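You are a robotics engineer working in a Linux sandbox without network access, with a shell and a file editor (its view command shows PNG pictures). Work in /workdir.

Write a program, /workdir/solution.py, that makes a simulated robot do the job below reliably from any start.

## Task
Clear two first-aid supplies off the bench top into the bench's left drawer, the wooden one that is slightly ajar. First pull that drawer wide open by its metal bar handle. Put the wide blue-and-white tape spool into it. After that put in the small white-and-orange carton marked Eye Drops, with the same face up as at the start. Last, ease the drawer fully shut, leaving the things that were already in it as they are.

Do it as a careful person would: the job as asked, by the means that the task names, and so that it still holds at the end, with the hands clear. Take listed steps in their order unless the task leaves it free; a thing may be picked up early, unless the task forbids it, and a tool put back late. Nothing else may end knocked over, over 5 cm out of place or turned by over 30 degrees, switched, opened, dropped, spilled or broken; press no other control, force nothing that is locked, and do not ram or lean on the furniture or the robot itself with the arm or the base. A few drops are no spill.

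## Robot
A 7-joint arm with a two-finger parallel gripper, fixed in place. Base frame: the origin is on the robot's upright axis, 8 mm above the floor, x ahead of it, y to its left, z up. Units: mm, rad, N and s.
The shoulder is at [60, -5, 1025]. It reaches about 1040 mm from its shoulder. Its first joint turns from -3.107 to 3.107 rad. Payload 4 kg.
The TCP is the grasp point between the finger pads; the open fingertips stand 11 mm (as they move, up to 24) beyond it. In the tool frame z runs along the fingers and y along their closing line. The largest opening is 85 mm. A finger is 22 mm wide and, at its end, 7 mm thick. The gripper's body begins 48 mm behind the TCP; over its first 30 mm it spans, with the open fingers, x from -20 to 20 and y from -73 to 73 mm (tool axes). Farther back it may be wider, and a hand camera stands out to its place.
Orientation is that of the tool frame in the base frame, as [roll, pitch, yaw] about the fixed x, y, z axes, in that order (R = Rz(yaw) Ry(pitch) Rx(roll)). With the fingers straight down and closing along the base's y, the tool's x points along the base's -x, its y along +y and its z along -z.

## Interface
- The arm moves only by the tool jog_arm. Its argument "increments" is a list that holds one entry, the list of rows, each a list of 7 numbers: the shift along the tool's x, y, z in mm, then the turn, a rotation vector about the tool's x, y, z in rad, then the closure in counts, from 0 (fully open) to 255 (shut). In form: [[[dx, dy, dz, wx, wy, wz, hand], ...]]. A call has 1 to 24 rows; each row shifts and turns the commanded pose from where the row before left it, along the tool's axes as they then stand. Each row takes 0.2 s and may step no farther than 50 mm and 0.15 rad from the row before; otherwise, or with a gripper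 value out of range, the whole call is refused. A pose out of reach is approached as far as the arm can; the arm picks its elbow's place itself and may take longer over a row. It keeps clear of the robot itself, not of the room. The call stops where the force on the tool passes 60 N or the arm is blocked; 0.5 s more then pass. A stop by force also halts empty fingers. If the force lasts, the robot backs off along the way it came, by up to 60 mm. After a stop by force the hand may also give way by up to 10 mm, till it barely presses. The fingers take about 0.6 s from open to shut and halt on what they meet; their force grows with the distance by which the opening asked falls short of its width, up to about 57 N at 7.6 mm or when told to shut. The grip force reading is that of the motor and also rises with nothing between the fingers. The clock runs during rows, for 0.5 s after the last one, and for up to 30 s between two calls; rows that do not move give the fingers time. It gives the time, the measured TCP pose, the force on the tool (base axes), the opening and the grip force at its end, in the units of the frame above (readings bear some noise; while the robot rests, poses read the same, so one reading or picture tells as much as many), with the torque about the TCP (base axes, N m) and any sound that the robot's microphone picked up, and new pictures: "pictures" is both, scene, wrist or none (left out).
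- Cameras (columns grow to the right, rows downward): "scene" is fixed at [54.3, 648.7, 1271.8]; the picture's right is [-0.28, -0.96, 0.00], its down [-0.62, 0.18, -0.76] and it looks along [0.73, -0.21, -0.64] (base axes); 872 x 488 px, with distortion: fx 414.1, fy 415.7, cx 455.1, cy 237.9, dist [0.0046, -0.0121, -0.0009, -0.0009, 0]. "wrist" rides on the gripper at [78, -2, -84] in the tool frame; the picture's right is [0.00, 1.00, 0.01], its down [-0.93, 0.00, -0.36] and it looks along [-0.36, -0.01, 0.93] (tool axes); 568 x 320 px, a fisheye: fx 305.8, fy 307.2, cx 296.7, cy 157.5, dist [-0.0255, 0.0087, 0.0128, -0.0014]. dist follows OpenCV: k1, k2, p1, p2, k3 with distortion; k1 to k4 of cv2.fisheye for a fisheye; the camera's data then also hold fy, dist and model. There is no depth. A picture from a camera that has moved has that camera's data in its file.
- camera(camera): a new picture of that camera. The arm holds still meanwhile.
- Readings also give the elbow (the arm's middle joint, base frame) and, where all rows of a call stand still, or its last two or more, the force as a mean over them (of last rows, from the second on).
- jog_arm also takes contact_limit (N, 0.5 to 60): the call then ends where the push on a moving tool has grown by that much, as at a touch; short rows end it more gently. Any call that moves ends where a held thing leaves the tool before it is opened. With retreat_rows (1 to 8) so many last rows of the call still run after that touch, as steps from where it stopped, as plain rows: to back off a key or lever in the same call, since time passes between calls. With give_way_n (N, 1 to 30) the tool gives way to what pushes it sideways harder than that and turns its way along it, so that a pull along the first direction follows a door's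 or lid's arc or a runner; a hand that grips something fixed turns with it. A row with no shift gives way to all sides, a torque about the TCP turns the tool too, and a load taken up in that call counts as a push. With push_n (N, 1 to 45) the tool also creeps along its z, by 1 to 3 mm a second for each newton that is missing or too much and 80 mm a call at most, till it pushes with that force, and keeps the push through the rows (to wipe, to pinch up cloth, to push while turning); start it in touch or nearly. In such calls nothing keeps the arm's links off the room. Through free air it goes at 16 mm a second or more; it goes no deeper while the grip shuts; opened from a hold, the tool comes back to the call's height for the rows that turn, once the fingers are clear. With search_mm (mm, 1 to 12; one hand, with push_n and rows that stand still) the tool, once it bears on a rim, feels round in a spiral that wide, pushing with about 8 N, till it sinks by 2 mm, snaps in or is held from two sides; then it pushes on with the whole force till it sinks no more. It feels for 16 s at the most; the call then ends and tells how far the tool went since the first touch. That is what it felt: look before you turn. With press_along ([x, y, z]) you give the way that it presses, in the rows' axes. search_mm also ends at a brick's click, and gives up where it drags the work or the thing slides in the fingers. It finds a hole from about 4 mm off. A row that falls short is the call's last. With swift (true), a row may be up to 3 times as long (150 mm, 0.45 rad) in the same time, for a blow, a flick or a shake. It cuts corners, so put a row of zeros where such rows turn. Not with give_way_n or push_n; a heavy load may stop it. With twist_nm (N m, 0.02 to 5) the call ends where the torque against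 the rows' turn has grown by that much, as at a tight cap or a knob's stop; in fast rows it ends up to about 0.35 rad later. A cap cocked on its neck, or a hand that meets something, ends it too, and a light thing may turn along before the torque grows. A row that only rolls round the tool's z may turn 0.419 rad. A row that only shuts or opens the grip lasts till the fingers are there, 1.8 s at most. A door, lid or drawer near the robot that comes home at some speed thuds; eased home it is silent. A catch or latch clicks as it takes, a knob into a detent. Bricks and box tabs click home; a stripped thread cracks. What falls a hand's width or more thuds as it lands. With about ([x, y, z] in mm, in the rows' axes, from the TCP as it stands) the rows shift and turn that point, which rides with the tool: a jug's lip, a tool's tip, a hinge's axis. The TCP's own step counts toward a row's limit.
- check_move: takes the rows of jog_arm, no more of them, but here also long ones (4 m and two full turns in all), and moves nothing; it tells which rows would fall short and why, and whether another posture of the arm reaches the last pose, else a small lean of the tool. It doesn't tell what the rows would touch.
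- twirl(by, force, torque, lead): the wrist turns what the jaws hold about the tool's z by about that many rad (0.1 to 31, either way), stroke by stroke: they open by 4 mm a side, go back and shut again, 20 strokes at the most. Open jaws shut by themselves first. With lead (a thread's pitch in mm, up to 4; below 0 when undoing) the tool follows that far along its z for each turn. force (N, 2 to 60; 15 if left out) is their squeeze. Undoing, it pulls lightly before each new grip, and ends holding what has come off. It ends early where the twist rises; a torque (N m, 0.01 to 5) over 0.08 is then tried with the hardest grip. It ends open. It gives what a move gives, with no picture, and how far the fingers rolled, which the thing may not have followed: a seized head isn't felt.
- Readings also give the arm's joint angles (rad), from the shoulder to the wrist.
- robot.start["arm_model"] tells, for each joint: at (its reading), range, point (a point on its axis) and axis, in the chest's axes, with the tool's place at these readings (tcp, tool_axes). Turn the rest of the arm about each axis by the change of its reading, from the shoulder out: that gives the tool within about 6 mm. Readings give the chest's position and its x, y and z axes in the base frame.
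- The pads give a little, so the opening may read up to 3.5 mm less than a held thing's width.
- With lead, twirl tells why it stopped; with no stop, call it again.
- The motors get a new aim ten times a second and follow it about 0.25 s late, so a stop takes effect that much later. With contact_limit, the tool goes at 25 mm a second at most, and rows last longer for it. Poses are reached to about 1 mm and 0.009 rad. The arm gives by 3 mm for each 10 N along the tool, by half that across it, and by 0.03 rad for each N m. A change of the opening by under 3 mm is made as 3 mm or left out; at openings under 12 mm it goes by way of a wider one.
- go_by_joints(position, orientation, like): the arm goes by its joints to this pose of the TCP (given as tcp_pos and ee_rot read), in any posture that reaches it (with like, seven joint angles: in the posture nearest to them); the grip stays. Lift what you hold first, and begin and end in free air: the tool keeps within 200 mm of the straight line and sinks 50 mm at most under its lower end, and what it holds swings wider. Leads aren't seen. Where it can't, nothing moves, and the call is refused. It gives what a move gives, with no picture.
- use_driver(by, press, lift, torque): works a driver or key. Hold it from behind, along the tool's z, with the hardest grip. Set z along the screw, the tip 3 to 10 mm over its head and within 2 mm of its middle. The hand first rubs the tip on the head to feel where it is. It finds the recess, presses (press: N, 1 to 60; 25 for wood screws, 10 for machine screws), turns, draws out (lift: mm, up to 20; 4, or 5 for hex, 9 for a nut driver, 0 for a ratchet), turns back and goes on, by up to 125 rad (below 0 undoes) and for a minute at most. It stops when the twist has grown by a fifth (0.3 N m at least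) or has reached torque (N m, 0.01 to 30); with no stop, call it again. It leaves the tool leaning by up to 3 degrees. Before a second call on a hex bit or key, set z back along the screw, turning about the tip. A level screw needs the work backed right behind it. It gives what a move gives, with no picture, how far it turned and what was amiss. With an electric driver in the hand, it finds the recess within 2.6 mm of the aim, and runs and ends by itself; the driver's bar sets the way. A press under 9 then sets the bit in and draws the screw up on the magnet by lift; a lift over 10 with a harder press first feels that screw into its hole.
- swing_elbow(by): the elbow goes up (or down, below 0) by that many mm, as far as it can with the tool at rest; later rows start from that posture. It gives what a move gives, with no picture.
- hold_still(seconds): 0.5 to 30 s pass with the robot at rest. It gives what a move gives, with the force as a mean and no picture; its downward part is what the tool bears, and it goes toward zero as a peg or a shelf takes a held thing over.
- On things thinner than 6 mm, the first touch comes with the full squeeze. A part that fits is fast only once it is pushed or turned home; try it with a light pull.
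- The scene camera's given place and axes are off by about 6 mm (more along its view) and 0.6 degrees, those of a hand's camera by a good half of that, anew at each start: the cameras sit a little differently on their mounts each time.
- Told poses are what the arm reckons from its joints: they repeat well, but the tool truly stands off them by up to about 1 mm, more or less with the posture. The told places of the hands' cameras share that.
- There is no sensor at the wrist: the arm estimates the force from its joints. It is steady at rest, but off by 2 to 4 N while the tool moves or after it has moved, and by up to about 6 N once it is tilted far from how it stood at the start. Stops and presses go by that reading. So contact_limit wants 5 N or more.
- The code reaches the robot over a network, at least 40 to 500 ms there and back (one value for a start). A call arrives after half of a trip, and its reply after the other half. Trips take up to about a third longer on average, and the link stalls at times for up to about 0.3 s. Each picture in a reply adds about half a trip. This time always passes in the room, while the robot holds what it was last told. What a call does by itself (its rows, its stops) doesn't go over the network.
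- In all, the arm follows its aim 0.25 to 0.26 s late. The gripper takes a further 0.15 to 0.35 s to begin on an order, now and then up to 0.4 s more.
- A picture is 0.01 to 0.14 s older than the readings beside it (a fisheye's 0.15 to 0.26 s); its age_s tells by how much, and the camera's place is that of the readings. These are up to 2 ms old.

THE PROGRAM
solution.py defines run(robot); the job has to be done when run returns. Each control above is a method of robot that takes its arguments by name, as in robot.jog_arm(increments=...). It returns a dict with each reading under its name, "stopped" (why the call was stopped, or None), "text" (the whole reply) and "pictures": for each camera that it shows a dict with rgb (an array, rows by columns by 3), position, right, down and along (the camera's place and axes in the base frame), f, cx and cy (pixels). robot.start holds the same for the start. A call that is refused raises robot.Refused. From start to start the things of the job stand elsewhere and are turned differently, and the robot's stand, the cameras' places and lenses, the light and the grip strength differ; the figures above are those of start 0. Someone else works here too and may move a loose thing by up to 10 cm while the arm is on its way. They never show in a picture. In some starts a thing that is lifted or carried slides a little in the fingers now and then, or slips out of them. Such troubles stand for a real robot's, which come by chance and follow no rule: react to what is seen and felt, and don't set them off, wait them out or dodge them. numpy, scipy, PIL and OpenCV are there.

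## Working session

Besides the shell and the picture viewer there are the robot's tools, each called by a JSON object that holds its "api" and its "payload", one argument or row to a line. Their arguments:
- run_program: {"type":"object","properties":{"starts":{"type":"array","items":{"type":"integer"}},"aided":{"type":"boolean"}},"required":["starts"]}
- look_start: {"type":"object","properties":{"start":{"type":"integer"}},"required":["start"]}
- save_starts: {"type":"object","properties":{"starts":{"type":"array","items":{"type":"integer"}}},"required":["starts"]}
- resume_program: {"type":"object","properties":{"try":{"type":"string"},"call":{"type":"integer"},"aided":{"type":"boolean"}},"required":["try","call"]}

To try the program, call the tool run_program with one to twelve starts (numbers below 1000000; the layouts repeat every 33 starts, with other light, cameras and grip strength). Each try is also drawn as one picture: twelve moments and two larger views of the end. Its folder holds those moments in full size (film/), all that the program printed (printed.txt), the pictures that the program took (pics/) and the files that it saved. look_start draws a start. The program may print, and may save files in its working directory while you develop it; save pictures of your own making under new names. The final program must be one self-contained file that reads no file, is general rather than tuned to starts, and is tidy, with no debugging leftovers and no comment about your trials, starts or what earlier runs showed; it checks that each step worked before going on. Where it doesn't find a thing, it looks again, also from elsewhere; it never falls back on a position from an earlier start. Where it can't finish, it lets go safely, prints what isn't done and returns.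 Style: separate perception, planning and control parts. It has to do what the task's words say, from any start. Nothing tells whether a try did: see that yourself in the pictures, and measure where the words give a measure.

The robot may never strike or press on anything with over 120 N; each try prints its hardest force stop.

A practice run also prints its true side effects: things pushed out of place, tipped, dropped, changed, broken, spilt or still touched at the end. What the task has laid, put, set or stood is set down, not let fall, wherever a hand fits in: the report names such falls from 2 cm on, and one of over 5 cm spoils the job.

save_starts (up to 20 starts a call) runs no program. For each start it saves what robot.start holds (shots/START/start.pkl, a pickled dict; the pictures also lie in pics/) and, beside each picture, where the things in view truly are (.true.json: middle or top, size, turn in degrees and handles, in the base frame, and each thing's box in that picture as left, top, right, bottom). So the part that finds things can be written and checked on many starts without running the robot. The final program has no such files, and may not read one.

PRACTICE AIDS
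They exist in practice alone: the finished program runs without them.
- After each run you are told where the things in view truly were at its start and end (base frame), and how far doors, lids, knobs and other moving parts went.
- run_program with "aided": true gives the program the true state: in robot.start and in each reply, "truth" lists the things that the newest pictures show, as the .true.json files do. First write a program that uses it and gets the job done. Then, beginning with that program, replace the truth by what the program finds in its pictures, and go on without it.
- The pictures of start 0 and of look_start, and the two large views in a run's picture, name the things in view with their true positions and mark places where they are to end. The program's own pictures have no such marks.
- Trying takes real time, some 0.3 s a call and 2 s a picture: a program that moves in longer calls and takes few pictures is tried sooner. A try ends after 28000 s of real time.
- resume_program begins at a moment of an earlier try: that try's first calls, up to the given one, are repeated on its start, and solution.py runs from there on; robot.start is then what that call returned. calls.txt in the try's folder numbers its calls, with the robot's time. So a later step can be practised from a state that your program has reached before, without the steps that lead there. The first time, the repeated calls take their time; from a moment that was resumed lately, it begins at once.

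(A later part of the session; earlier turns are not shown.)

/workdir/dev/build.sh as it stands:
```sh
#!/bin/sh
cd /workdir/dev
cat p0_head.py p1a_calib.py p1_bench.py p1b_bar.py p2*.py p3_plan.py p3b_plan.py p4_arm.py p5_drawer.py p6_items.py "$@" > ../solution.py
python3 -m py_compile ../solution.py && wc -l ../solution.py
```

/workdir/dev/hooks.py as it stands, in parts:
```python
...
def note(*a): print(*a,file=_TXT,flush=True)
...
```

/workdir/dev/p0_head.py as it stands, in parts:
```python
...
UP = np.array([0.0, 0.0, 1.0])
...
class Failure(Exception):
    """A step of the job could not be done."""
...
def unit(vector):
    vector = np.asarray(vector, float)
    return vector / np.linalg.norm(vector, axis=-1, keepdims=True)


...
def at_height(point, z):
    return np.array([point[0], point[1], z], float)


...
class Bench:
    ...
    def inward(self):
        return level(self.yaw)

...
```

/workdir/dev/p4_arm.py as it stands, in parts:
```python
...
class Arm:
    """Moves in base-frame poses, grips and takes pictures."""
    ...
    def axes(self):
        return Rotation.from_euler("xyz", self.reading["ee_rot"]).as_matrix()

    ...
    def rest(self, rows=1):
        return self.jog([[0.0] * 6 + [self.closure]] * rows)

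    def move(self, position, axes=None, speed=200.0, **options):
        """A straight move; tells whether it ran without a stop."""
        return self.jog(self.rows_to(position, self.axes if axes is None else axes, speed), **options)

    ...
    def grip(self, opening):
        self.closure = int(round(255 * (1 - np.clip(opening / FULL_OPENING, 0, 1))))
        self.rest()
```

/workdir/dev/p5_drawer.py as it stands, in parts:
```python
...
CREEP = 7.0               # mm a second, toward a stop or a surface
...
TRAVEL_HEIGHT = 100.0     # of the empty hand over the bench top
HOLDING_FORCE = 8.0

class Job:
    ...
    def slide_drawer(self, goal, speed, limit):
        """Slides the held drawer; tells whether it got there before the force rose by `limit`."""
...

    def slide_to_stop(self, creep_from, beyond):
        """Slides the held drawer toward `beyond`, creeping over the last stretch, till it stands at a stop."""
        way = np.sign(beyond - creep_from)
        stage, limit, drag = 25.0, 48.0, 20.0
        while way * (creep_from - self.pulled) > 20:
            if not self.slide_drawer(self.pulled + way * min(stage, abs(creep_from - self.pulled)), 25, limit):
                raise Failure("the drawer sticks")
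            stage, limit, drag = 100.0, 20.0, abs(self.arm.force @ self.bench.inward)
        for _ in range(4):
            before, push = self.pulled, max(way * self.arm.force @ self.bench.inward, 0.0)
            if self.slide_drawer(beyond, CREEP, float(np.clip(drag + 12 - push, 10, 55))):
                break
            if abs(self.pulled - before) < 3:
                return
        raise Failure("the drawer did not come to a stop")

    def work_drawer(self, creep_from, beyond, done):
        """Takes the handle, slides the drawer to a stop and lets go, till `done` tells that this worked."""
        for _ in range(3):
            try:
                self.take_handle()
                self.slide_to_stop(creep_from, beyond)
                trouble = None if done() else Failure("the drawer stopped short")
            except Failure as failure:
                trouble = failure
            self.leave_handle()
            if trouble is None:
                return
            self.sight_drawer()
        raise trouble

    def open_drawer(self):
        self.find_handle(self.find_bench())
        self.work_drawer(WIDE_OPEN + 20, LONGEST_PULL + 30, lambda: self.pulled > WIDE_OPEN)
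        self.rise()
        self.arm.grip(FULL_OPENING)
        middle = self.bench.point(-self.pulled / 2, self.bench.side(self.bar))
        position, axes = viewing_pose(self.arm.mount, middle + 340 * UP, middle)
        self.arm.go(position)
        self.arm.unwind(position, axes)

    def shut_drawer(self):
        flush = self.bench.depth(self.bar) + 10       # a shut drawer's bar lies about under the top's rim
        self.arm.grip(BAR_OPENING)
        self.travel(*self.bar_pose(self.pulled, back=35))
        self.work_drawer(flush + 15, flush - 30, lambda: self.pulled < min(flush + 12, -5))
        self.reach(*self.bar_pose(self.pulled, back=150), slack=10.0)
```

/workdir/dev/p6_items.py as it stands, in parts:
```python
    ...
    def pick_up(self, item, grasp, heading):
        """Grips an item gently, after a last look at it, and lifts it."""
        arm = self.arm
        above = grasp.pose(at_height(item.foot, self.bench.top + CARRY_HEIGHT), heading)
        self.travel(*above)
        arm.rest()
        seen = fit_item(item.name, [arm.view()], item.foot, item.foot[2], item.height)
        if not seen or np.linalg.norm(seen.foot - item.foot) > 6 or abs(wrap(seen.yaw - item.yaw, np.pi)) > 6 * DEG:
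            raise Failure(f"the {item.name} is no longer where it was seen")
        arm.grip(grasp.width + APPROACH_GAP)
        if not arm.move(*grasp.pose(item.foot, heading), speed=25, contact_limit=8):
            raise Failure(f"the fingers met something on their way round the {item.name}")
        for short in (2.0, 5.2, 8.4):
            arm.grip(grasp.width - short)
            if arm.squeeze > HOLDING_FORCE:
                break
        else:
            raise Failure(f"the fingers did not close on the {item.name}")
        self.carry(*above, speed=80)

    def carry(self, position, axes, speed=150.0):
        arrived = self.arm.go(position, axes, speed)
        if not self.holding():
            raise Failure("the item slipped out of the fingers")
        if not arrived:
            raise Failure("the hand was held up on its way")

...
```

View /workdir/runs/012_start22/film.png

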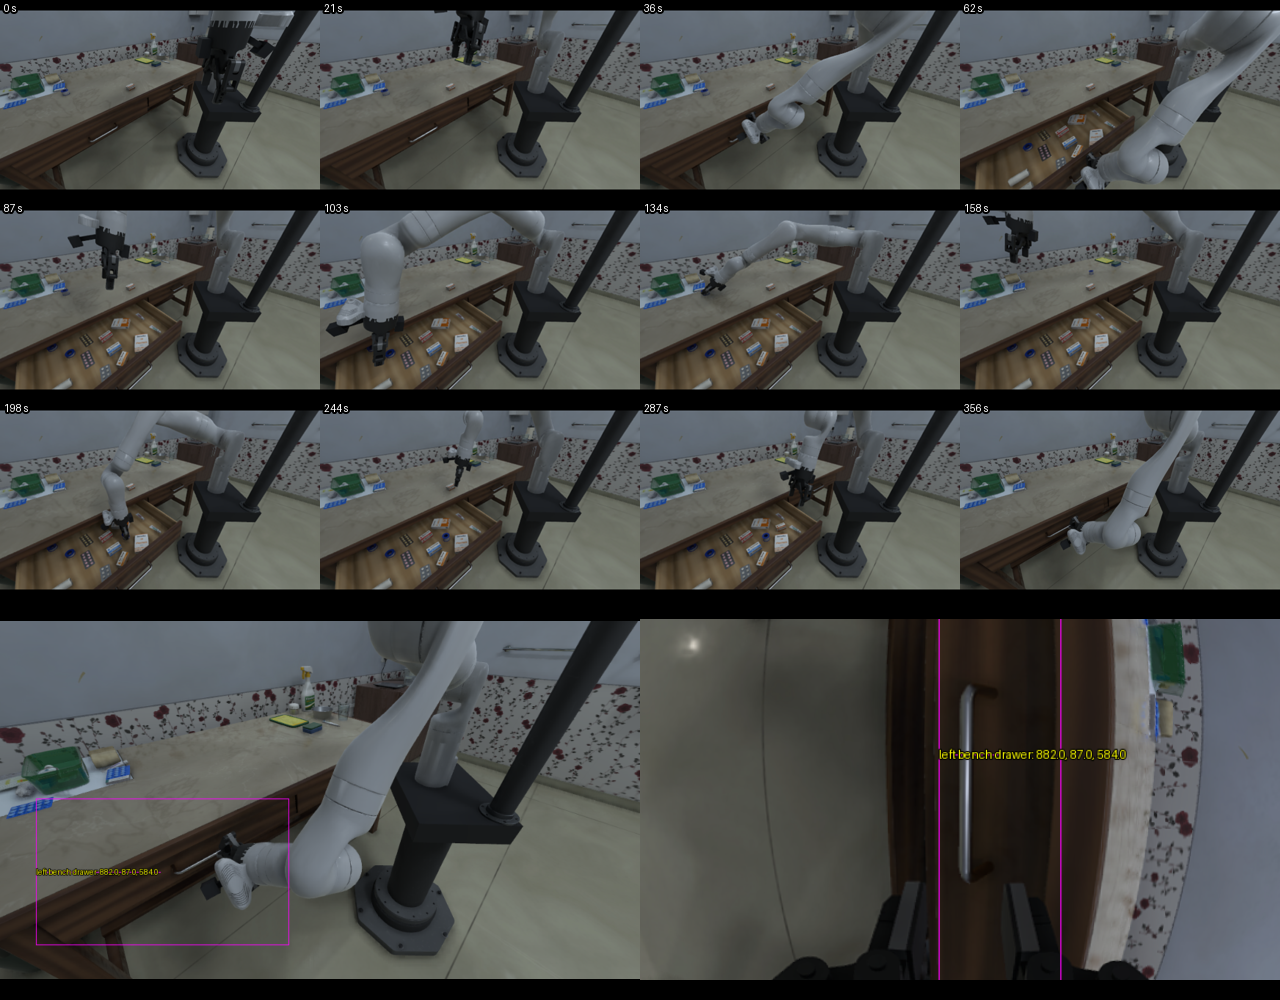

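```bash
cd /workdir/runs; tail -14 012_start29/calls.txt | cut -c1-170; tail -10 012_start0/calls.txt | cut -c1-170; for d in 012_start29 012_start0; do sed -n '/>> pick_up/,/<< pick_up/p' $d/trace.txt | grep jog | sed 's/q \[[^]]*\]//' | cut -c1-150 | grep -A3 contact; sed -n '/>> shut_drawer/,$p' $d/trace.txt | grep "contact" | sed 's/q \[[^]]*\]//' | cut -c1-170; done
```

```text
201 269.0 s jog_arm
202 269.9 s jog_arm
203 272.1 s jog_arm
204 273.6 s jog_arm
205 275.3 s jog_arm
206 280.0 s jog_arm
207 284.6 s jog_arm
208 289.3 s jog_arm
209 294.8 s jog_arm
210 297.1 s jog_arm
211 299.5 s jog_arm
212 300.7 s jog_arm
213 302.0 s jog_arm
214 304.0 s jog_arm
204 295.0 s jog_arm
205 296.8 s jog_arm
206 301.6 s jog_arm
207 306.5 s jog_arm
208 310.5 s jog_arm
209 315.5 s jog_arm
210 318.3 s jog_arm
211 319.8 s jog_arm
212 321.2 s jog_arm
213 322.6 s jog_arm
    jog 11 {'contact_limit': 8} t 134.2 [749.5, 192.2, 799.1] F [0.4, -1.7, 0.7] w 65.9 0.2   
    jog 1  t 135.6 [749.6, 192.3, 799.6] F [0.4, -1.8, 0.9] w 41.6 9.5   
    jog 4  t 137.1 [749.4, 192.1, 849.7] F [0.9, -0.1, -0.4] w 41.6 8.8   
    jog 7  t 206.0 [841.4, 58.0, 872.1] F [-0.9, -2.2, -0.8] w 85.3 0.1   
--
    jog 10 {'contact_limit': 8} t 212.9 [839.8, 58.1, 798.9] F [0.4, -0.1, -0.7] w 77.9 0.0   
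    jog 1  t 214.2 [839.9, 58.1, 799.5] F [-1.0, -0.7, -0.5] w 54.4 11.2   
    jog 4  t 215.6 [840.0, 59.5, 849.5] F [0.2, -0.2, -0.9] w 54.4 11.5   
    jog 8 {'contact_limit': 12} t 272.1 [323.8, 239.4, 666.8] F [0.5, -1.5, -0.2] w 28.3 0.0   
    jog 5 {'contact_limit': 48.0} t 275.3 [339.6, 238.4, 668.2] F [-15.4, -2.3, 7.8] w 10.5 86.0   
    jog 20 {'contact_limit': 20.0} t 280.0 [439.2, 234.6, 667.8] F [-13.4, -2.3, 6.8] w 10.5 85.9   
    jog 20 {'contact_limit': 20.0} t 284.6 [537.7, 230.6, 665.8] F [-14.6, -0.8, 7.7] w 10.5 85.6   
    jog 20 {'contact_limit': 20.0} t 289.3 [636.6, 227.0, 665.1] F [-12.6, 1.7, -1.0] w 10.5 85.7   
    jog 24 {'contact_limit': 12.0} t 294.8 [670.2, 225.5, 664.9] F [-14.5, 1.8, -1.1] w 10.5 85.2   
    jog 22 {'contact_limit': 12.0} t 297.1 [673.7, 225.6, 664.8] F [-0.5, -4.8, 0.3] w 10.5 86.2  stopped in row 8: TOUCH ['heard: thud']
    jog 20 {'contact_limit': 24.4} t 299.5 [673.8, 225.6, 664.7] F [0.2, -4.8, -0.4] w 10.5 85.7  stopped in row 9: TOUCH 
    jog 11 {'contact_limit': 8} t 137.6 [712.7, 481.1, 751.8] F [-0.7, -1.8, 0.0] w 58.3 0.1   
    jog 1  t 139.0 [712.9, 481.1, 752.3] F [-0.8, -1.7, 0.1] w 34.1 15.1   
    jog 4  t 140.6 [712.4, 481.9, 802.7] F [-0.8, -2.8, -1.3] w 34.1 16.2   
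    jog 8  t 218.5 [780.8, 94.7, 821.6] F [-0.9, -2.4, 0.2] w 85.2 0.1   
--
    jog 10 {'contact_limit': 8} t 225.6 [779.5, 95.7, 751.8] F [-0.8, -1.7, -0.3] w 54.2 0.1   
    jog 1  t 227.0 [780.4, 95.2, 751.9] F [-0.8, -1.7, 0.2] w 30.4 8.0   
    jog 1  t 228.2 [780.4, 95.3, 752.0] F [-0.9, -1.6, 0.1] w 30.1 28.3   
    jog 4  t 229.8 [779.0, 95.4, 801.5] F [-0.3, -1.7, -2.0] w 30.1 28.1   
    jog 8 {'contact_limit': 12} t 293.2 [311.4, 368.8, 622.6] F [-1.9, -1.3, 0.1] w 28.5 0.2   
    jog 5 {'contact_limit': 48.0} t 296.8 [326.6, 368.6, 623.3] F [-15.3, -4.1, 7.3] w 9.6 56.7   
    jog 20 {'contact_limit': 20.0} t 301.6 [425.3, 367.3, 622.2] F [-14.8, -3.4, 8.1] w 9.6 56.2   
    jog 20 {'contact_limit': 20.0} t 306.5 [525.0, 366.2, 619.9] F [-15.1, -2.6, 3.8] w 9.6 56.3   
    jog 16 {'contact_limit': 20.0} t 310.5 [600.7, 365.2, 619.7] F [-15.8, -0.9, 0.9] w 9.6 56.8   
    jog 24 {'contact_limit': 12.0} t 315.5 [621.2, 364.8, 619.3] F [-3.0, -1.2, -0.5] w 9.3 57.1  stopped in row 20: TOUCH ['heard: thud']
    jog 18 {'contact_limit': 24.8} t 318.3 [621.5, 364.8, 619.1] F [-2.5, -1.7, -1.3] w 9.3 56.5  stopped in row 10: TOUCH 
```

```bash
cd /workdir/dev && cat > x_creep.py <<'E'
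def run(robot):
    A=Arm(robot); A.closure=255
    z=A.axes[:,2]; inward=unit(at_height(A.axes[:,1],0)); inward*=np.sign(inward@z)
    A.move(A.position+50*inward,speed=3,contact_limit=12)
    print(A.reading['text'][:900]); print([k for k in A.reading])
E
./build.sh x_creep.py
```

```text
1300 ../solution.py
```

{"api": "resume_program", "payload": {
  "try": "012_start29",
  "call": 208,
  "aided": true
}}

```text
start 29: the program ran to its end; ended at 308 s after 5 calls; force stops 0; side effects: none; picture: runs/013_start29/film.png
truly, at the start (base frame, mm): left bench drawer middle [364.0, -763.0, 669.0], slid to 42.4 (shut 0.0, open 350.0); tape spool middle [346.0, -656.0, 828.0], turned 43.0 degrees; eye drop carton middle [214.0, -750.0, 830.0], turned -149.0 degrees
truly, at the end (base frame, mm): left bench drawer middle [364.0, -763.0, 669.0], slid to 42.4 (shut 0.0, open 350.0); tape spool middle [346.0, -656.0, 828.0], turned 43.0 degrees; eye drop carton middle [214.0, -750.0, 830.0], turned -149.0 degrees
truly, parts that move: left bench drawer slides from 0 (shut) to 350 (open) mm: 42.4 at the start, 42.4 to 42.4 on the way, 42.4 at the end
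time_s: 308.2
tcp_pos: [695.9, 218.3, 643.8]
ee_rot: [2.101, 0.174, 1.208]
ft_force: [-2.0, -1.7, -2.2]
wrist_torque: [-0.03, -0.66, 0.25]
grip_width: 0.0
grip_force: 62.7
joint angles: [1.22, 1.644, 0.944, 1.414, 0.415, 0.239, -0.328]
elbow: [211.9, 390.9, 989.0]
joints allow a turn about the tool's z of: [4.014, -4.014]
chest position: [-0.1, -0.0, 1025.0]
chest axes: [[1.0, 0.0, 0.0], [0.0, 1.0, 0.0], [0.0, 0.0, 1.0]]
['stopped', 'text', 'time_s', 'tcp_pos', 'ee_rot', 'ft_force', 'wrist_torque', 'grip_width', 'grip_force', 'joint angles', 'elbow', "joints allow a turn about the tool's z of", 'chest position', 'chest axes', 'truth', 'pictures']
```

{"api": "resume_program", "payload": {
  "try": "012_start0",
  "call": 208,
  "aided": true
}}

```text
start 0: the program ran to its end; ended at 322 s after 3 calls; force stops 0; side effects: bench left drawer is still touched; picture: runs/014_start0/film.png
truly, at the start (base frame, mm): left bench drawer middle [784.0, 359.0, 591.0], slid to 37.5 (shut 0.0, open 309.0); tape spool middle [717.0, 484.0, 734.0], turned -112.0 degrees; eye drop carton middle [781.0, 95.0, 736.0], turned -146.0 degrees
truly, at the end (base frame, mm): left bench drawer middle [822.0, 358.0, 591.0], slid to 0.0 (shut 0.0, open 309.0); plaster pack middle [1046.0, 419.0, 727.0], turned -131.0 degrees
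truly, parts that move: left bench drawer slides from 0 (shut) to 309 (open) mm: 37.5 at the start, 0 to 309.5 on the way, 0 at the end; right bench drawer slides from 0 (shut) to 309 (open) mm: 0 at the start, 0 to 0 on the way, 0 at the end
time_s: 321.9
tcp_pos: [622.1, 365.0, 618.8]
ee_rot: [2.133, 0.097, 1.407]
ft_force: [-0.8, -1.9, 0.2]
wrist_torque: [0.18, -0.07, 0.84]
grip_width: 9.3
grip_force: 56.7
joint angles: [1.426, 1.646, 0.881, 1.379, 0.525, 0.253, -0.506]
elbow: [128.0, 414.2, 987.8]
joints allow a turn about the tool's z of: [3.84, -4.014]
chest position: [-0.1, 0.0, 1024.8]
chest axes: [[1.0, 0.0, 0.0], [0.0, 1.0, 0.0], [0.0, 0.0, 1.0]]
stopped in row 22: the force on the tool changed by as much as was asked; the commanded pose now lies on the row's line, as far along as the tool got
['stopped', 'text', 'time_s', 'tcp_pos', 'ee_rot', 'ft_force', 'wrist_torque', 'grip_width', 'grip_force', 'joint angles', 'elbow', "joints allow a turn about the tool's z of", 'chest position', 'chest axes', 'stopped in row 22', 'truth', 'pictures']
```

```bash
cd /workdir/dev && head -c 300 ../shots/29/pics/000_scene.true.json | tr -d ' \n'; echo; grep -n " 225.6 \| 137.6 " ../runs/012_start0/calls.txt; cat > x_crush.py <<'E'
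def run(robot):
    A=Arm(robot); A.grip(0); print(A.opening,A.squeeze); A.move(A.position+15*UP); A.rest(10); print(A.opening,A.squeeze,A.reading['text'][-150:])
    A.move(A.position-20*UP,speed=7,contact_limit=6); A.grip(85); A.move(A.position+160*UP); print(robot.camera(camera='wrist')['truth'])
E
./build.sh x_crush.py
```

```text
{"time_s":0.0,"things":[{"name":"leftbenchdrawer","centre":[364.0,-763.0,669.0],"handles":[[373.0,-542.0,696.0]],"moves":"slides","axis":[0.04,1.0,0.0],"now":42.4,"shut_open":[0.0,350.0],"box":[387,343,580,397]},{"name":"tapespool","centre":[346.0,-656.0,828.0],
89:89 137.6 s jog_arm
153:153 225.6 s jog_arm
1298 ../solution.py
```

{"api": "resume_program", "payload": {
  "try": "012_start0",
  "call": 153,
  "aided": true
}}

```text
start 0: the program ran to its end; ended at 240 s after 8 calls; force stops 0; side effects: eye drops broken; picture: runs/015_start0/film.png
truly, at the start (base frame, mm): left bench drawer middle [784.0, 359.0, 591.0], slid to 37.5 (shut 0.0, open 309.0); tape spool middle [717.0, 484.0, 734.0], turned -112.0 degrees; eye drop carton middle [781.0, 95.0, 736.0], turned -146.0 degrees
truly, at the end (base frame, mm): left bench drawer middle [512.0, 363.0, 591.0], slid to 309.5 (shut 0.0, open 309.0); tape spool middle [501.0, 296.0, 574.0], turned -89.0 degrees; left drawer of the bench top [564.0, 362.0, 562.0], turned -91.0 degrees; eye drop carton middle [781.0, 95.0, 736.0], turned -146.0 degrees; bite gel tube middle [610.0, 141.0, 567.0], turned -95.0 degrees; tube cap middle [574.0, 144.0, 572.0], turned -95.0 degrees; box of plasters middle [599.0, 244.0, 575.0], turned -92.0 degrees
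truly, parts that move: left bench drawer slides from 0 (shut) to 309 (open) mm: 37.5 at the start, 37.5 to 309.5 on the way, 309.5 at the end; right bench drawer slides from 0 (shut) to 309 (open) mm: 0 at the start, 0 to 0 on the way, 0 at the end
25.1 56.3
24.8 56.3 llow a turn about the tool's z of: [3.665, -2.618]
chest position: [-0.1, 0.0, 1024.8]
chest axes: [[1.0, 0.0, 0.0], [0.0, 1.0, 0.0], [0.0, 0.0, 1.0]]
[{'name': 'left bench drawer', 'centre': [512.0, 363.0, 591.0], 'handles': [[317.0, 365.0, 616.0]], 'moves': 'slides', 'axis': [-1.0, 0.01, 0.0], 'now': 309.5, 'shut_open': [0.0, 309.0]}, {'name': 'tape spool', 'centre': [501.0, 296.0, 574.0], 'size': [34.0, 34.0, 25.0], 'yaw': -89.0, 'tilt': 0, 'foot_top_z': [562.0, 586.0]}, {'name': 'left drawer of the bench', 'top': [564.0, 362.0, 562.0], 'size': [558.0, 375.0], 'yaw': -91.0}, {'name': 'eye drop carton', 'centre': [781.0, 95.0, 736.0], 'size': [53.0, 31.0, 28.0], 'yaw': -146.0, 'tilt': 0, 'foot_top_z': [722.0, 750.0]}]
```

{"api": "resume_program", "payload": {
  "try": "012_start0",
  "call": 89,
  "aided": true
}}

```text
start 0: the program ran to its end; ended at 152 s after 8 calls; force stops 0; side effects: none; picture: runs/016_start0/film.png
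truly, at the start (base frame, mm): left bench drawer middle [784.0, 359.0, 591.0], slid to 37.5 (shut 0.0, open 309.0); tape spool middle [717.0, 484.0, 734.0], turned -112.0 degrees; eye drop carton middle [781.0, 95.0, 736.0], turned -146.0 degrees
truly, at the end (base frame, mm): left bench drawer middle [512.0, 363.0, 591.0], slid to 309.5 (shut 0.0, open 309.0); tape spool middle [717.0, 483.0, 734.0], turned -112.0 degrees; left drawer of the bench top [564.0, 362.0, 562.0], turned -91.0 degrees; eye drop carton middle [781.0, 95.0, 736.0], turned -146.0 degrees; narrow tablet strip middle [704.0, 415.0, 564.0], turned -105.0 degrees; narrow tape spool middle [719.0, 583.0, 568.0], turned -141.0 degrees; narrow tape spool middle [616.0, 575.0, 568.0], turned -116.0 degrees; burn gel carton middle [592.0, 358.0, 576.0], turned -123.0 degrees; narrow tablet strip middle [556.0, 470.0, 564.0], turned 88.0 degrees; plaster pack middle [1046.0, 419.0, 727.0], turned -131.0 degrees; tablet strip middle [1053.0, 412.0, 735.0], turned -131.0 degrees; nose drop carton middle [527.0, 366.0, 576.0], turned -104.0 degrees; gauze roll middle [504.0, 566.0, 573.0]; tablet strip middle [1034.0, 666.0, 725.0], turned 52.0 degrees; box of plasters middle [599.0, 244.0, 575.0], turned -92.0 degrees; narrow tablet strip middle [442.0, 483.0, 564.0], turned -85.0 degrees
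truly, parts that move: left bench drawer slides from 0 (shut) to 309 (open) mm: 37.5 at the start, 37.5 to 309.5 on the way, 309.5 at the end
34.1 56.4
34.1 56.4 llow a turn about the tool's z of: [3.316, -3.142]
chest position: [-0.1, 0.0, 1024.8]
chest axes: [[1.0, 0.0, 0.0], [0.0, 1.0, 0.0], [0.0, 0.0, 1.0]]
[{'name': 'left bench drawer', 'centre': [512.0, 363.0, 591.0], 'handles': [[317.0, 365.0, 616.0]], 'moves': 'slides', 'axis': [-1.0, 0.01, 0.0], 'now': 309.5, 'shut_open': [0.0, 309.0]}, {'name': 'tape spool', 'centre': [717.0, 483.0, 734.0], 'size': [34.0, 34.0, 25.0], 'yaw': -112.0, 'tilt': 0, 'foot_top_z': [722.0, 747.0]}, {'name': 'left drawer of the bench', 'top': [564.0, 362.0, 562.0], 'size': [558.0, 375.0], 'yaw': -91.0}, {'name': 'eye drop carton', 'centre': [781.0, 95.0, 736.0], 'size': [53.0, 31.0, 28.0], 'yaw': -146.0, 'tilt': 0, 'foot_top_z': [722.0, 750.0]}, {'name': 'narrow tablet strip', 'centre': [556.0, 470.0, 564.0], 'size': [39.0, 87.0, 4.0], 'yaw': 88.0, 'tilt': 180, 'foot_top_z': [562.0, 566.0]}, {'name': 'plaster pack', 'centre': [1046.0, 419.0, 727.0], 'size': [63.0, 105.0, 10.0], 'yaw': -131.0, 'tilt': 0, 'foot_top_z': [722.0, 732.0]}, {'name': 'tablet strip', 'centre': [1053.0, 412.0, 735.0], 'size': [58.0, 82.0, 5.0], 'yaw': -131.0, 'tilt': 0, 'foot_top_z': [732.0, 738.0]}, {'name': 'nose drop carton', 'centre': [527.0, 366.0, 576.0], 'size': [63.0, 31.0, 28.0], 'yaw': -104.0, 'tilt': 0, 'foot_top_z': [562.0, 590.0]}, {'name': 'tablet strip', 'centre': [1034.0, 666.0, 725.0], 'size': [58.0, 82.0, 5.0], 'yaw': 52.0, 'tilt': 0, 'foot_top_z': [722.0, 727.0]}, {'name': 'box of plasters', 'centre': [599.0, 244.0, 575.0], 'size': [66.0, 26.0, 92.0], 'yaw': -92.0, 'tilt': 90, 'foot_top_z': [562.0, 587.0]}, {'name': 'narrow tablet strip', 'centre':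 [442.0, 483.0, 564.0], 'size': [39.0, 87.0, 4.0], 'yaw': -85.0, 'tilt': 0, 'foot_top_z': [562.0, 566.0]}, {'name': 'short tablet strip', 'centre': [1105.0, 609.0, 739.0], 'size': [29.0, 44.0, 4.0], 'yaw': 89.0, 'tilt': 96, 'foot_top_z': [725.0, 754.0]}]
```

```bash
cd /workdir/dev && cat > x_crush.py <<'E'
def run(robot):
    A=Arm(robot); out=[]
    for ask in np.arange(31,20,-0.67):
        A.grip(37); A.grip(ask); a=(A.opening,A.squeeze); A.rest(5); out.append('%.1f: %s/%s %s/%s'%(ask,*a,A.opening,A.squeeze))
        if A.squeeze>LIM: break
    print(' | '.join(out)); A.grip(45)
LIM=33
E
./build.sh x_crush.py
```

```text
1302 ../solution.py
```

{"api": "resume_program", "payload": {
  "try": "012_start0",
  "call": 153
}}

```text
start 0: the program ran to its end; ended at 294 s after 44 calls; force stops 0; side effects: the hand isn't clear of eye drops; picture: runs/017_start0/film.png
truly, at the start (base frame, mm): left bench drawer middle [784.0, 359.0, 591.0], slid to 37.5 (shut 0.0, open 309.0); tape spool middle [717.0, 484.0, 734.0], turned -112.0 degrees; eye drop carton middle [781.0, 95.0, 736.0], turned -146.0 degrees
truly, at the end (base frame, mm): left bench drawer middle [512.0, 363.0, 591.0], slid to 309.5 (shut 0.0, open 309.0); tape spool middle [501.0, 296.0, 574.0], turned -89.0 degrees; left drawer of the bench top [564.0, 362.0, 562.0], turned -91.0 degrees; eye drop carton middle [781.0, 96.0, 736.0], turned -146.0 degrees; bite gel tube middle [610.0, 141.0, 567.0], turned -95.0 degrees; tube cap middle [574.0, 144.0, 572.0], turned -95.0 degrees; box of plasters middle [599.0, 244.0, 575.0], turned -92.0 degrees; antiseptic cream tube middle [469.0, 143.0, 567.0], turned -88.0 degrees; burn gel carton middle [592.0, 358.0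, 576.0], turned -123.0 degrees; narrow tablet strip middle [704.0, 415.0, 564.0], turned -105.0 degrees; tube cap middle [433.0, 141.0, 572.0], turned -88.0 degrees; right bench drawer middle [813.0, -265.0, 591.0], slid to 0.0 (shut 0.0, open 309.0); box of plasters middle [449.0, 229.0, 575.0], turned -99.0 degrees; nose drop carton middle [527.0, 366.0, 576.0], turned -104.0 degrees; plaster pack middle [1046.0, 419.0, 727.0], turned -131.0 degrees; tablet strip middle [1053.0, 412.0, 735.0], turned -131.0 degrees
truly, parts that move: left bench drawer slides from 0 (shut) to 309 (open) mm: 37.5 at the start, 37.5 to 309.5 on the way, 309.5 at the end; right bench drawer slides from 0 (shut) to 309 (open) mm: 0 at the start, 0 to 0 on the way, 0 at the end
31.0: 31.3/0.2 31.3/0.0 | 30.3: 30.4/0.3 30.4/0.5 | 29.7: 30.4/3.3 30.4/3.5 | 29.0: 30.4/4.9 30.4/4.6 | 28.3: 30.1/9.1 30.1/8.9 | 27.6: 30.1/10.6 30.1/10.4 | 27.0: 30.1/15.3 30.1/15.0 | 26.3: 30.1/16.8 30.1/16.7 | 25.6: 30.1/20.9 30.1/20.8 | 25.0: 29.4/27.9 29.4/27.5 | 24.3: 29.4/32.2 29.4/31.9 | 23.6: 29.4/33.4 29.4/33.0 | 23.0: 29.1/31.3 29.1/31.4 | 22.3: 29.1/33.2 29.1/33.2
```

{"api": "resume_program", "payload": {
  "try": "012_start0",
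  "call": 89
}}

```text
start 0: the program ran to its end; ended at 168 s after 20 calls; force stops 0; side effects: the hand isn't clear of tape spool; picture: runs/018_start0/film.png
truly, at the start (base frame, mm): left bench drawer middle [784.0, 359.0, 591.0], slid to 37.5 (shut 0.0, open 309.0); tape spool middle [717.0, 484.0, 734.0], turned -112.0 degrees; eye drop carton middle [781.0, 95.0, 736.0], turned -146.0 degrees
truly, at the end (base frame, mm): left bench drawer middle [512.0, 363.0, 591.0], slid to 309.5 (shut 0.0, open 309.0); tape spool middle [717.0, 484.0, 734.0], turned -112.0 degrees; left drawer of the bench top [564.0, 362.0, 562.0], turned -91.0 degrees; eye drop carton middle [781.0, 95.0, 736.0], turned -146.0 degrees; narrow tablet strip middle [704.0, 415.0, 564.0], turned -105.0 degrees; narrow tape spool middle [719.0, 583.0, 568.0], turned -141.0 degrees; narrow tape spool middle [616.0, 575.0, 568.0], turned -116.0 degrees; narrow tablet strip middle [556.0, 470.0, 564.0], turned 88.0 degrees; burn gel carton middle [592.0, 358.0, 576.0], turned -123.0 degrees; nose drop carton middle [527.0, 366.0, 576.0], turned -104.0 degrees; gauze roll middle [504.0, 566.0, 573.0]; box of plasters middle [599.0, 244.0, 575.0], turned -92.0 degrees; narrow tablet strip middle [442.0, 483.0, 564.0], turned -85.0 degrees; gauze roll middle [441.0, 569.0, 574.0]; plaster pack middle [1046.0, 419.0, 727.0], turned -131.0 degrees; ear drop carton middle [437.0, 362.0, 576.0], turned -74.0 degrees
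truly, parts that move: left bench drawer slides from 0 (shut) to 309 (open) mm: 37.5 at the start, 37.5 to 309.5 on the way, 309.5 at the end
31.0: 34.1/16.3 34.1/16.8 | 30.3: 34.1/16.4 34.1/16.6 | 29.7: 34.1/21.5 34.1/21.6 | 29.0: 34.1/27.5 34.1/27.2 | 28.3: 34.1/32.8 34.1/32.6 | 27.6: 34.1/33.4 34.1/33.2
```

```bash
cd /workdir/dev && python3 - <<'E'
s=open('p6_items.py').read()
s=s.replace('''        for short in (2.0, 5.2, 8.4):
            arm.grip(grasp.width - short)
            if arm.squeeze > HOLDING_FORCE:
                break
        else:
            raise Failure(f"the fingers did not close on the {item.name}")
        self.carry(*above, speed=80)
''','''        self.close_on(grasp.width)
        self.carry(*above, speed=80)

    def close_on(self, width):
        """Closes a little further each time till the grip just holds; small steps need a run-up."""
        for short in (0.5, 2.5, 4.5, 6.5):
            self.arm.grip(width - short)
            if self.arm.squeeze > HOLDING_FORCE:
                return
            self.arm.grip(width + 4)
        raise Failure("the fingers closed on nothing")
''')
open('p6_items.py','w').write(s)
s=open('p5_drawer.py').read()
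s=s.replace("HOLDING_FORCE = 8.0","HOLDING_FORCE = 7.0")
s=s.replace("def slide_to_stop(self, creep_from, beyond):","def slide_to_stop(self, creep_from, beyond, creep):")
s=s.replace("self.slide_drawer(beyond, CREEP,","self.slide_drawer(beyond, creep,")
s=s.replace("def work_drawer(self, creep_from, beyond, done):","def work_drawer(self, creep_from, beyond, creep, done):")
s=s.replace("self.slide_to_stop(creep_from, beyond)","self.slide_to_stop(creep_from, beyond, creep)")
s=s.replace("LONGEST_PULL + 30, lambda","LONGEST_PULL + 30, 10.0, lambda")
s=s.replace("flush - 30, lambda: self.pulled < min(flush + 12, -5))","flush - 30, 3.0, lambda: self.pulled < min(flush + 12, -5))\n        note('SHUT', self.pulled - flush)")
open('p5_drawer.py','w').write(s)
E
cat > rep.py <<'E'
import sys,glob,re,pickle,os
import numpy as np
for d in sorted(glob.glob('/workdir/runs/'+sys.argv[1]+'*'),key=lambda d:(d.split('_')[0],int(d.split('start')[1]))):
    L=open(d+'/trace.txt').read().split('\n'); out=[os.path.basename(d)]
    for l in L:
        t=re.search(r' t ([\d.]+)',l)
        if l.startswith('<< plan_grasp'): out.append('lean%d'%round(float(re.search(r'lean=\(?([-\d.]+)',l).group(1))*57.3))
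        if l.startswith('<< plan_place'): m='m%.0f'%float(re.search(r'margin=([-\d.]+)',l).group(1))
        if l.startswith('>> pick_up'): out.append(m); H=[]
        if l.startswith('HELD'): H.append([float(x) for x in re.search(r'\[(.*?)\]',l).group(1).split()]+[float(re.search(r'tilt (\d+)',l).group(1))])
        if l.startswith('<< close_on'): out.append('sq'+re.search(r' w [\d.]+ ([\d.]+)',prev).group(1))
        if l.startswith('<< set_down') and H: out.append('slid%.0f/tilt%d'%(np.linalg.norm(np.subtract(H[-1],H[0])[:3]),H[-1][3]))
        if l.startswith('<< fit_') and l.endswith('None'): out.append(l[3:].replace(' ','='))
        if 'heard' in l: out.append('%s@%s'%(re.search(r'heard: ([^\']*)',l).group(1).upper(),t.group(1)))
        if 'stopped' in l and 'TOUCH' not in l and t: out.append('[%s@%s]'%(l[l.index('stopped'):][:80],t.group(1)))
        if l.startswith('<< FAIL') and not prev.startswith('<< FAIL'): out.append('[%s]'%l[3:])
        if l.startswith('   !!'): out.append('[%s]'%l[3:60])
        if l.startswith('SHUT'): out.append('shut%.1f'%float(l.split()[1]))
        if l.startswith('>> stow'): out.append('|')
        prev=l
    print(*out)
E
./build.sh hooks.py
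```

```text
1349 ../solution.py
```

{"api": "run_program", "payload": {
  "starts": [1,2,3,4,5,6,7,8,9,10,11,12],
  "aided": true
}}

```text
start 1: the program ran to its end; ended at 311 s after 258 calls; force stops 0; side effects: none; picture: runs/019_start1/film.png
truly, at the start (base frame, mm): left bench drawer middle [884.0, 3.0, 524.0], slid to 37.3 (shut 0.0, open 308.0); tape spool middle [859.0, -252.0, 650.0], turned 55.0 degrees; eye drop carton middle [733.0, -101.0, 651.0], turned -24.0 degrees
truly, at the end (base frame, mm): left bench drawer middle [912.0, -21.0, 524.0], slid to 0.0 (shut 0.0, open 308.0)
truly, parts that move: left bench drawer slides from 0 (shut) to 308 (open) mm: 37.3 at the start, -0 to 307.8 on the way, 0 at the end; right bench drawer slides from 0 (shut) to 308 (open) mm: 0 at the start, 0 to 0 on the way, 0 at the end

start 2: the program ran to its end; ended at 345 s after 259 calls; force stops 0; side effects: none; picture: runs/019_start2/film.png
truly, at the start (base frame, mm): left bench drawer middle [866.0, -305.0, 617.0], slid to 42.6 (shut 0.0, open 351.0); tape spool middle [685.0, -298.0, 764.0], turned 102.0 degrees; eye drop carton middle [594.0, -491.0, 767.0], turned 41.0 degrees
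truly, at the end (base frame, mm): left bench drawer middle [897.0, -334.0, 617.0], slid to 0.0 (shut 0.0, open 351.0)
truly, parts that move: left bench drawer slides from 0 (shut) to 351 (open) mm: 42.6 at the start, 0 to 351.4 on the way, 0 at the end; right bench drawer slides from 0 (shut) to 351 (open) mm: 0 at the start, 0 to 0 on the way, 0 at the end

start 3: the program ran to its end; ended at 343 s after 256 calls; force stops 0; side effects: none; picture: runs/019_start3/film.png
truly, at the start (base frame, mm): left bench drawer middle [345.0, 760.0, 544.0], slid to 38.0 (shut 0.0, open 313.0); tape spool middle [323.0, 806.0, 674.0], turned 143.0 degrees; eye drop carton middle [483.0, 727.0, 675.0], turned -18.0 degrees
truly, at the end (base frame, mm): left bench drawer middle [347.0, 797.0, 544.0], slid to 0.0 (shut 0.0, open 313.0)
truly, parts that move: left bench drawer slides from 0 (shut) to 313 (open) mm: 38 at the start, 0 to 313.4 on the way, 0 at the end

start 4: the program ran to its end; ended at 281 s after 219 calls; force stops 0; side effects: none; picture: runs/019_start4/film.png
truly, at the start (base frame, mm): left bench drawer middle [786.0, 336.0, 572.0], slid to 37.7 (shut 0.0, open 311.0); tape spool middle [693.0, 100.0, 711.0], turned -154.0 degrees; eye drop carton middle [779.0, 88.0, 712.0], turned -157.0 degrees
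truly, at the end (base frame, mm): left bench drawer middle [824.0, 338.0, 572.0], slid to 0.0 (shut 0.0, open 311.0)
truly, parts that move: left bench drawer slides from 0 (shut) to 311 (open) mm: 37.7 at the start, -0 to 310.7 on the way, 0 at the end; right bench drawer slides from 0 (shut) to 311 (open) mm: 0 at the start, 0 to 0 on the way, 0 at the end

start 5: the program ran to its end; ended at 402 s after 315 calls; force stops 0; side effects: none; picture: runs/019_start5/film.png
truly, at the start (base frame, mm): left bench drawer middle [850.0, -89.0, 530.0], slid to 37.8 (shut 0.0, open 312.0); tape spool middle [932.0, 39.0, 659.0], turned -71.0 degrees; eye drop carton middle [893.0, -172.0, 662.0], turned 108.0 degrees
truly, at the end (base frame, mm): left bench drawer middle [875.0, -61.0, 530.0], slid to 0.0 (shut 0.0, open 312.0)
truly, parts that move: left bench drawer slides from 0 (shut) to 312 (open) mm: 37.8 at the start, -0 to 312.2 on the way, 0 at the end
Trying again: the carton is no longer where it was seen.

start 6: the program ran to its end; ended at 296 s after 221 calls; force stops 0; side effects: none; picture: runs/019_start6/film.png
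truly, at the start (base frame, mm): left bench drawer middle [684.0, 461.0, 609.0], slid to 38.7 (shut 0.0, open 319.0); tape spool middle [566.0, 214.0, 757.0], turned -126.0 degrees; eye drop carton middle [712.0, 380.0, 759.0], turned -115.0 degrees
truly, at the end (base frame, mm): left bench drawer middle [723.0, 462.0, 609.0], slid to 0.0 (shut 0.0, open 319.0)
truly, parts that move: left bench drawer slides from 0 (shut) to 319 (open) mm: 38.7 at the start, -0 to 319.2 on the way, 0 at the end; right bench drawer slides from 0 (shut) to 319 (open) mm: 0 at the start, 0 to 0 on the way, 0 at the end

start 7: the program ran to its end; ended at 316 s after 220 calls; force stops 0; side effects: none; picture: runs/019_start7/film.png
truly, at the start (base frame, mm): left bench drawer middle [414.0, -650.0, 604.0], slid to 42.2 (shut 0.0, open 348.0); tape spool middle [425.0, -764.0, 748.0], turned 141.0 degrees; eye drop carton middle [362.0, -732.0, 750.0], turned 9.0 degrees
truly, at the end (base frame, mm): left bench drawer middle [416.0, -693.0, 604.0], slid to 0.0 (shut 0.0, open 348.0)
truly, parts that move: left bench drawer slides from 0 (shut) to 348 (open) mm: 42.2 at the start, -0 to 348.1 on the way, 0 at the end

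start 8: the program crashed; ended at 417 s after 315 calls; force stops 0; side effects: tape spool was dropped, not set down; tape spool was let fall 17 cm into its place; picture: runs/019_start8/film.png
truly, at the start (base frame, mm): left bench drawer middle [886.0, 62.0, 619.0], slid to 42.9 (shut 0.0, open 354.0); tape spool middle [816.0, -261.0, 768.0], turned 151.0 degrees; eye drop carton middle [738.0, -24.0, 770.0], turned -92.0 degrees
truly, at the end (base frame, mm): left bench drawer middle [658.0, 273.0, 619.0], slid to 354.0 (shut 0.0, open 354.0); tape spool middle [596.0, 187.0, 610.0], turned 23.0 degrees; left drawer of the bench top [702.0, 233.0, 589.0], turned -133.0 degrees; eye drop carton middle [738.0, -24.0, 770.0], turned -92.0 degrees; burn gel carton middle [736.0, 217.0, 604.0], turned -92.0 degrees; narrow tablet strip middle [792.0, 349.0, 592.0], turned -132.0 degrees; narrow tablet strip middle [921.0, 232.0, 592.0], turned -134.0 degrees; narrow tape spool middle [872.0, 393.0, 597.0], turned -148.0 degrees; narrow tape spool middle [961.0, 344.0, 597.0], turned 175.0 degrees; nose drop carton middle [680.0, 279.0, 604.0], turned -145.0 degrees
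truly, parts that move: left bench drawer slides from 0 (shut) to 354 (open) mm: 42.9 at the start, 42.9 to 354 on the way, 354 at the end; right bench drawer slides from 0 (shut) to 354 (open) mm: 0 at the start, 0 to 0 on the way, 0 at the end
Trying again: the item slipped out of the fingers.
Trying again: the spool was not found on the bench top.
Trying again: the spool was not found on the bench top.
Trying again: the spool was not found on the bench top.
Trying again: the spool was not found on the bench top.
Trying again: the spool was not found on the bench top.
Traceback (most recent call last):
  File "solution.py", line 1348, in run
    try: _run(_Spy(robot))
         ~~~~^^^^^^^^^^^^^
  File "solution.py", line 1294, in run
    job.stow("spool")
    ~~~~~~~~^^^^^^^^^
  File "solution.py", line 1326, in g
    try: out=f(*a,**k)
             ~^^^^^^^^
  File "solution.py", line 1287, in stow
    raise Failure(f"the {name} could not be put into the drawer")
<run_path>.Failure: the spool could not be put into the drawer

start 9: the program ran to its end; ended at 353 s after 219 calls; force stops 0; side effects: none; picture: runs/019_start9/film.png
truly, at the start (base frame, mm): left bench drawer middle [877.0, -207.0, 656.0], slid to 41.6 (shut 0.0, open 343.0); tape spool middle [875.0, -147.0, 815.0], turned -150.0 degrees; eye drop carton middle [752.0, -435.0, 816.0], turned 131.0 degrees
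truly, at the end (base frame, mm): left bench drawer middle [907.0, -237.0, 656.0], slid to -0.0 (shut 0.0, open 343.0)
truly, parts that move: left bench drawer slides from 0 (shut) to 343 (open) mm: 41.6 at the start, -0 to 343 on the way, -0 at the end; right bench drawer slides from 0 (shut) to 343 (open) mm: 0 at the start, 0 to 0 on the way, 0 at the end

start 10: the program ran to its end; ended at 324 s after 218 calls; force stops 0; side effects: none; picture: runs/019_start10/film.png
truly, at the start (base frame, mm): left bench drawer middle [713.0, 399.0, 531.0], slid to 37.6 (shut 0.0, open 310.0); tape spool middle [660.0, 149.0, 661.0], turned 144.0 degrees; eye drop carton middle [712.0, 283.0, 661.0], turned -123.0 degrees
truly, at the end (base frame, mm): left bench drawer middle [750.0, 395.0, 531.0], slid to 0.0 (shut 0.0, open 310.0)
truly, parts that move: left bench drawer slides from 0 (shut) to 310 (open) mm: 37.6 at the start, -0 to 310 on the way, 0 at the end; right bench drawer slides from 0 (shut) to 310 (open) mm: 0 at the start, 0 to 0 on the way, 0 at the end

start 11: the program ran to its end; ended at 341 s after 222 calls; force stops 0; side effects: none; picture: runs/019_start11/film.png
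truly, at the start (base frame, mm): left bench drawer middle [828.0, 169.0, 598.0], slid to 38.7 (shut 0.0, open 319.0); tape spool middle [900.0, 9.0, 743.0], turned 101.0 degrees; eye drop carton middle [633.0, 1.0, 745.0], turned 86.0 degrees
truly, at the end (base frame, mm): left bench drawer middle [857.0, 142.0, 598.0], slid to 0.0 (shut 0.0, open 319.0)
truly, parts that move: left bench drawer slides from 0 (shut) to 319 (open) mm: 38.7 at the start, 0 to 319.2 on the way, 0 at the end; right bench drawer slides from 0 (shut) to 319 (open) mm: 0 at the start, 0 to 0 on the way, 0 at the end

start 12: the program ran to its end; ended at 383 s after 249 calls; force stops 0; side effects: none; picture: runs/019_start12/film.png
truly, at the start (base frame, mm): left bench drawer middle [851.0, 31.0, 584.0], slid to 41.5 (shut 0.0, open 342.0); tape spool middle [632.0, -77.0, 726.0], turned -73.0 degrees; eye drop carton middle [841.0, -58.0, 728.0], turned 64.0 degrees
truly, at the end (base frame, mm): left bench drawer middle [878.0, 0.0, 584.0], slid to 0.0 (shut 0.0, open 342.0)
truly, parts that move: left bench drawer slides from 0 (shut) to 342 (open) mm: 41.5 at the start, 0 to 342 on the way, 0 at the end; right bench drawer slides from 0 (shut) to 342 (open) mm: 0 at the start, 0 to 0 on the way, 0 at the end
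Trying again: the item slipped out of the fingers.
```

```bash
cd /workdir/dev && python3 rep.py 019
```

```text
019_start1 | lean24 m81 sq23.5 slid2/tilt1 lean0 m15 sq29.0 slid1/tilt0 | lean0 m16 sq19.1 slid2/tilt0 shut-1.3
019_start2 | fit_spool=None lean0 m28 sq8.0 slid1/tilt0 | lean4 m30 sq8.4 slid1/tilt0 [FAIL slide_to_stop the drawer did not come to a stop] shut-1.9
019_start3 | lean28 m22 sq18.9 slid0/tilt0 lean0 m17 sq17.4 slid0/tilt0 | lean28 m12 sq10.7 slid0/tilt0 shut-2.2
019_start4 | lean0 m20 sq17.3 slid1/tilt0 | lean4 m20 sq8.3 slid1/tilt0 shut-4.7
019_start5 | lean32 m64 sq20.7 slid6/tilt5 lean0 m10 sq20.1 slid1/tilt0 | lean32 m57 sq8.7 slid1/tilt0 lean0 m16 fit_carton=None [FAIL pick_up the carton is no longer where it was seen] lean8 m15 sq8.8 slid0/tilt0 shut-2.3
019_start6 | lean0 m14 sq17.5 slid1/tilt0 | lean12 m12 sq17.4 slid1/tilt0 shut-2.8
019_start7 | lean28 m15 sq18.0 slid2/tilt1 fit_spool=None | lean20 m22 sq7.5 slid1/tilt0 shut-1.6
019_start8 | lean20 m24 sq25.0 [FAIL carry the item slipped out of the fingers] [FAIL move_item the item slipped out of the fingers] THUD@142.5 [stopped in row 1: the held thing left the tool ['heard: thud']@142.5] fit_spool=None fit_spool=None [FAIL find_item the spool was not found on the bench top] fit_spool=None fit_spool=None [FAIL find_item the spool was not found on the bench top] fit_spool=None fit_spool=None [FAIL find_item the spool was not found on the bench top] fit_spool=None fit_spool=None [FAIL find_item the spool was not found on the bench top] fit_spool=None fit_spool=None [FAIL find_item the spool was not found on the bench top] [FAIL stow the spool could not be put into the drawer]
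019_start9 | lean24 m18 sq18.4 slid1/tilt0 | lean24 m28 sq8.3 slid5/tilt5 shut-2.3
019_start10 | lean0 m17 sq15.5 slid1/tilt0 | lean0 m14 sq14.7 slid1/tilt0 shut-6.6
019_start11 | lean28 m13 sq15.8 slid1/tilt0 | lean0 m22 sq15.9 slid0/tilt1 shut-1.9
019_start12 | lean0 m27 sq15.5 [stopped in row 4: the held thing left the tool @147.3] [FAIL carry the item slipped out of the fingers] [FAIL pick_up the item slipped out of the fingers] [stopped in row 1: the held thing left the tool @148.7] lean0 m27 sq15.8 slid2/tilt0 | lean16 m21 sq7.7 slid2/tilt1 shut-3.0
```

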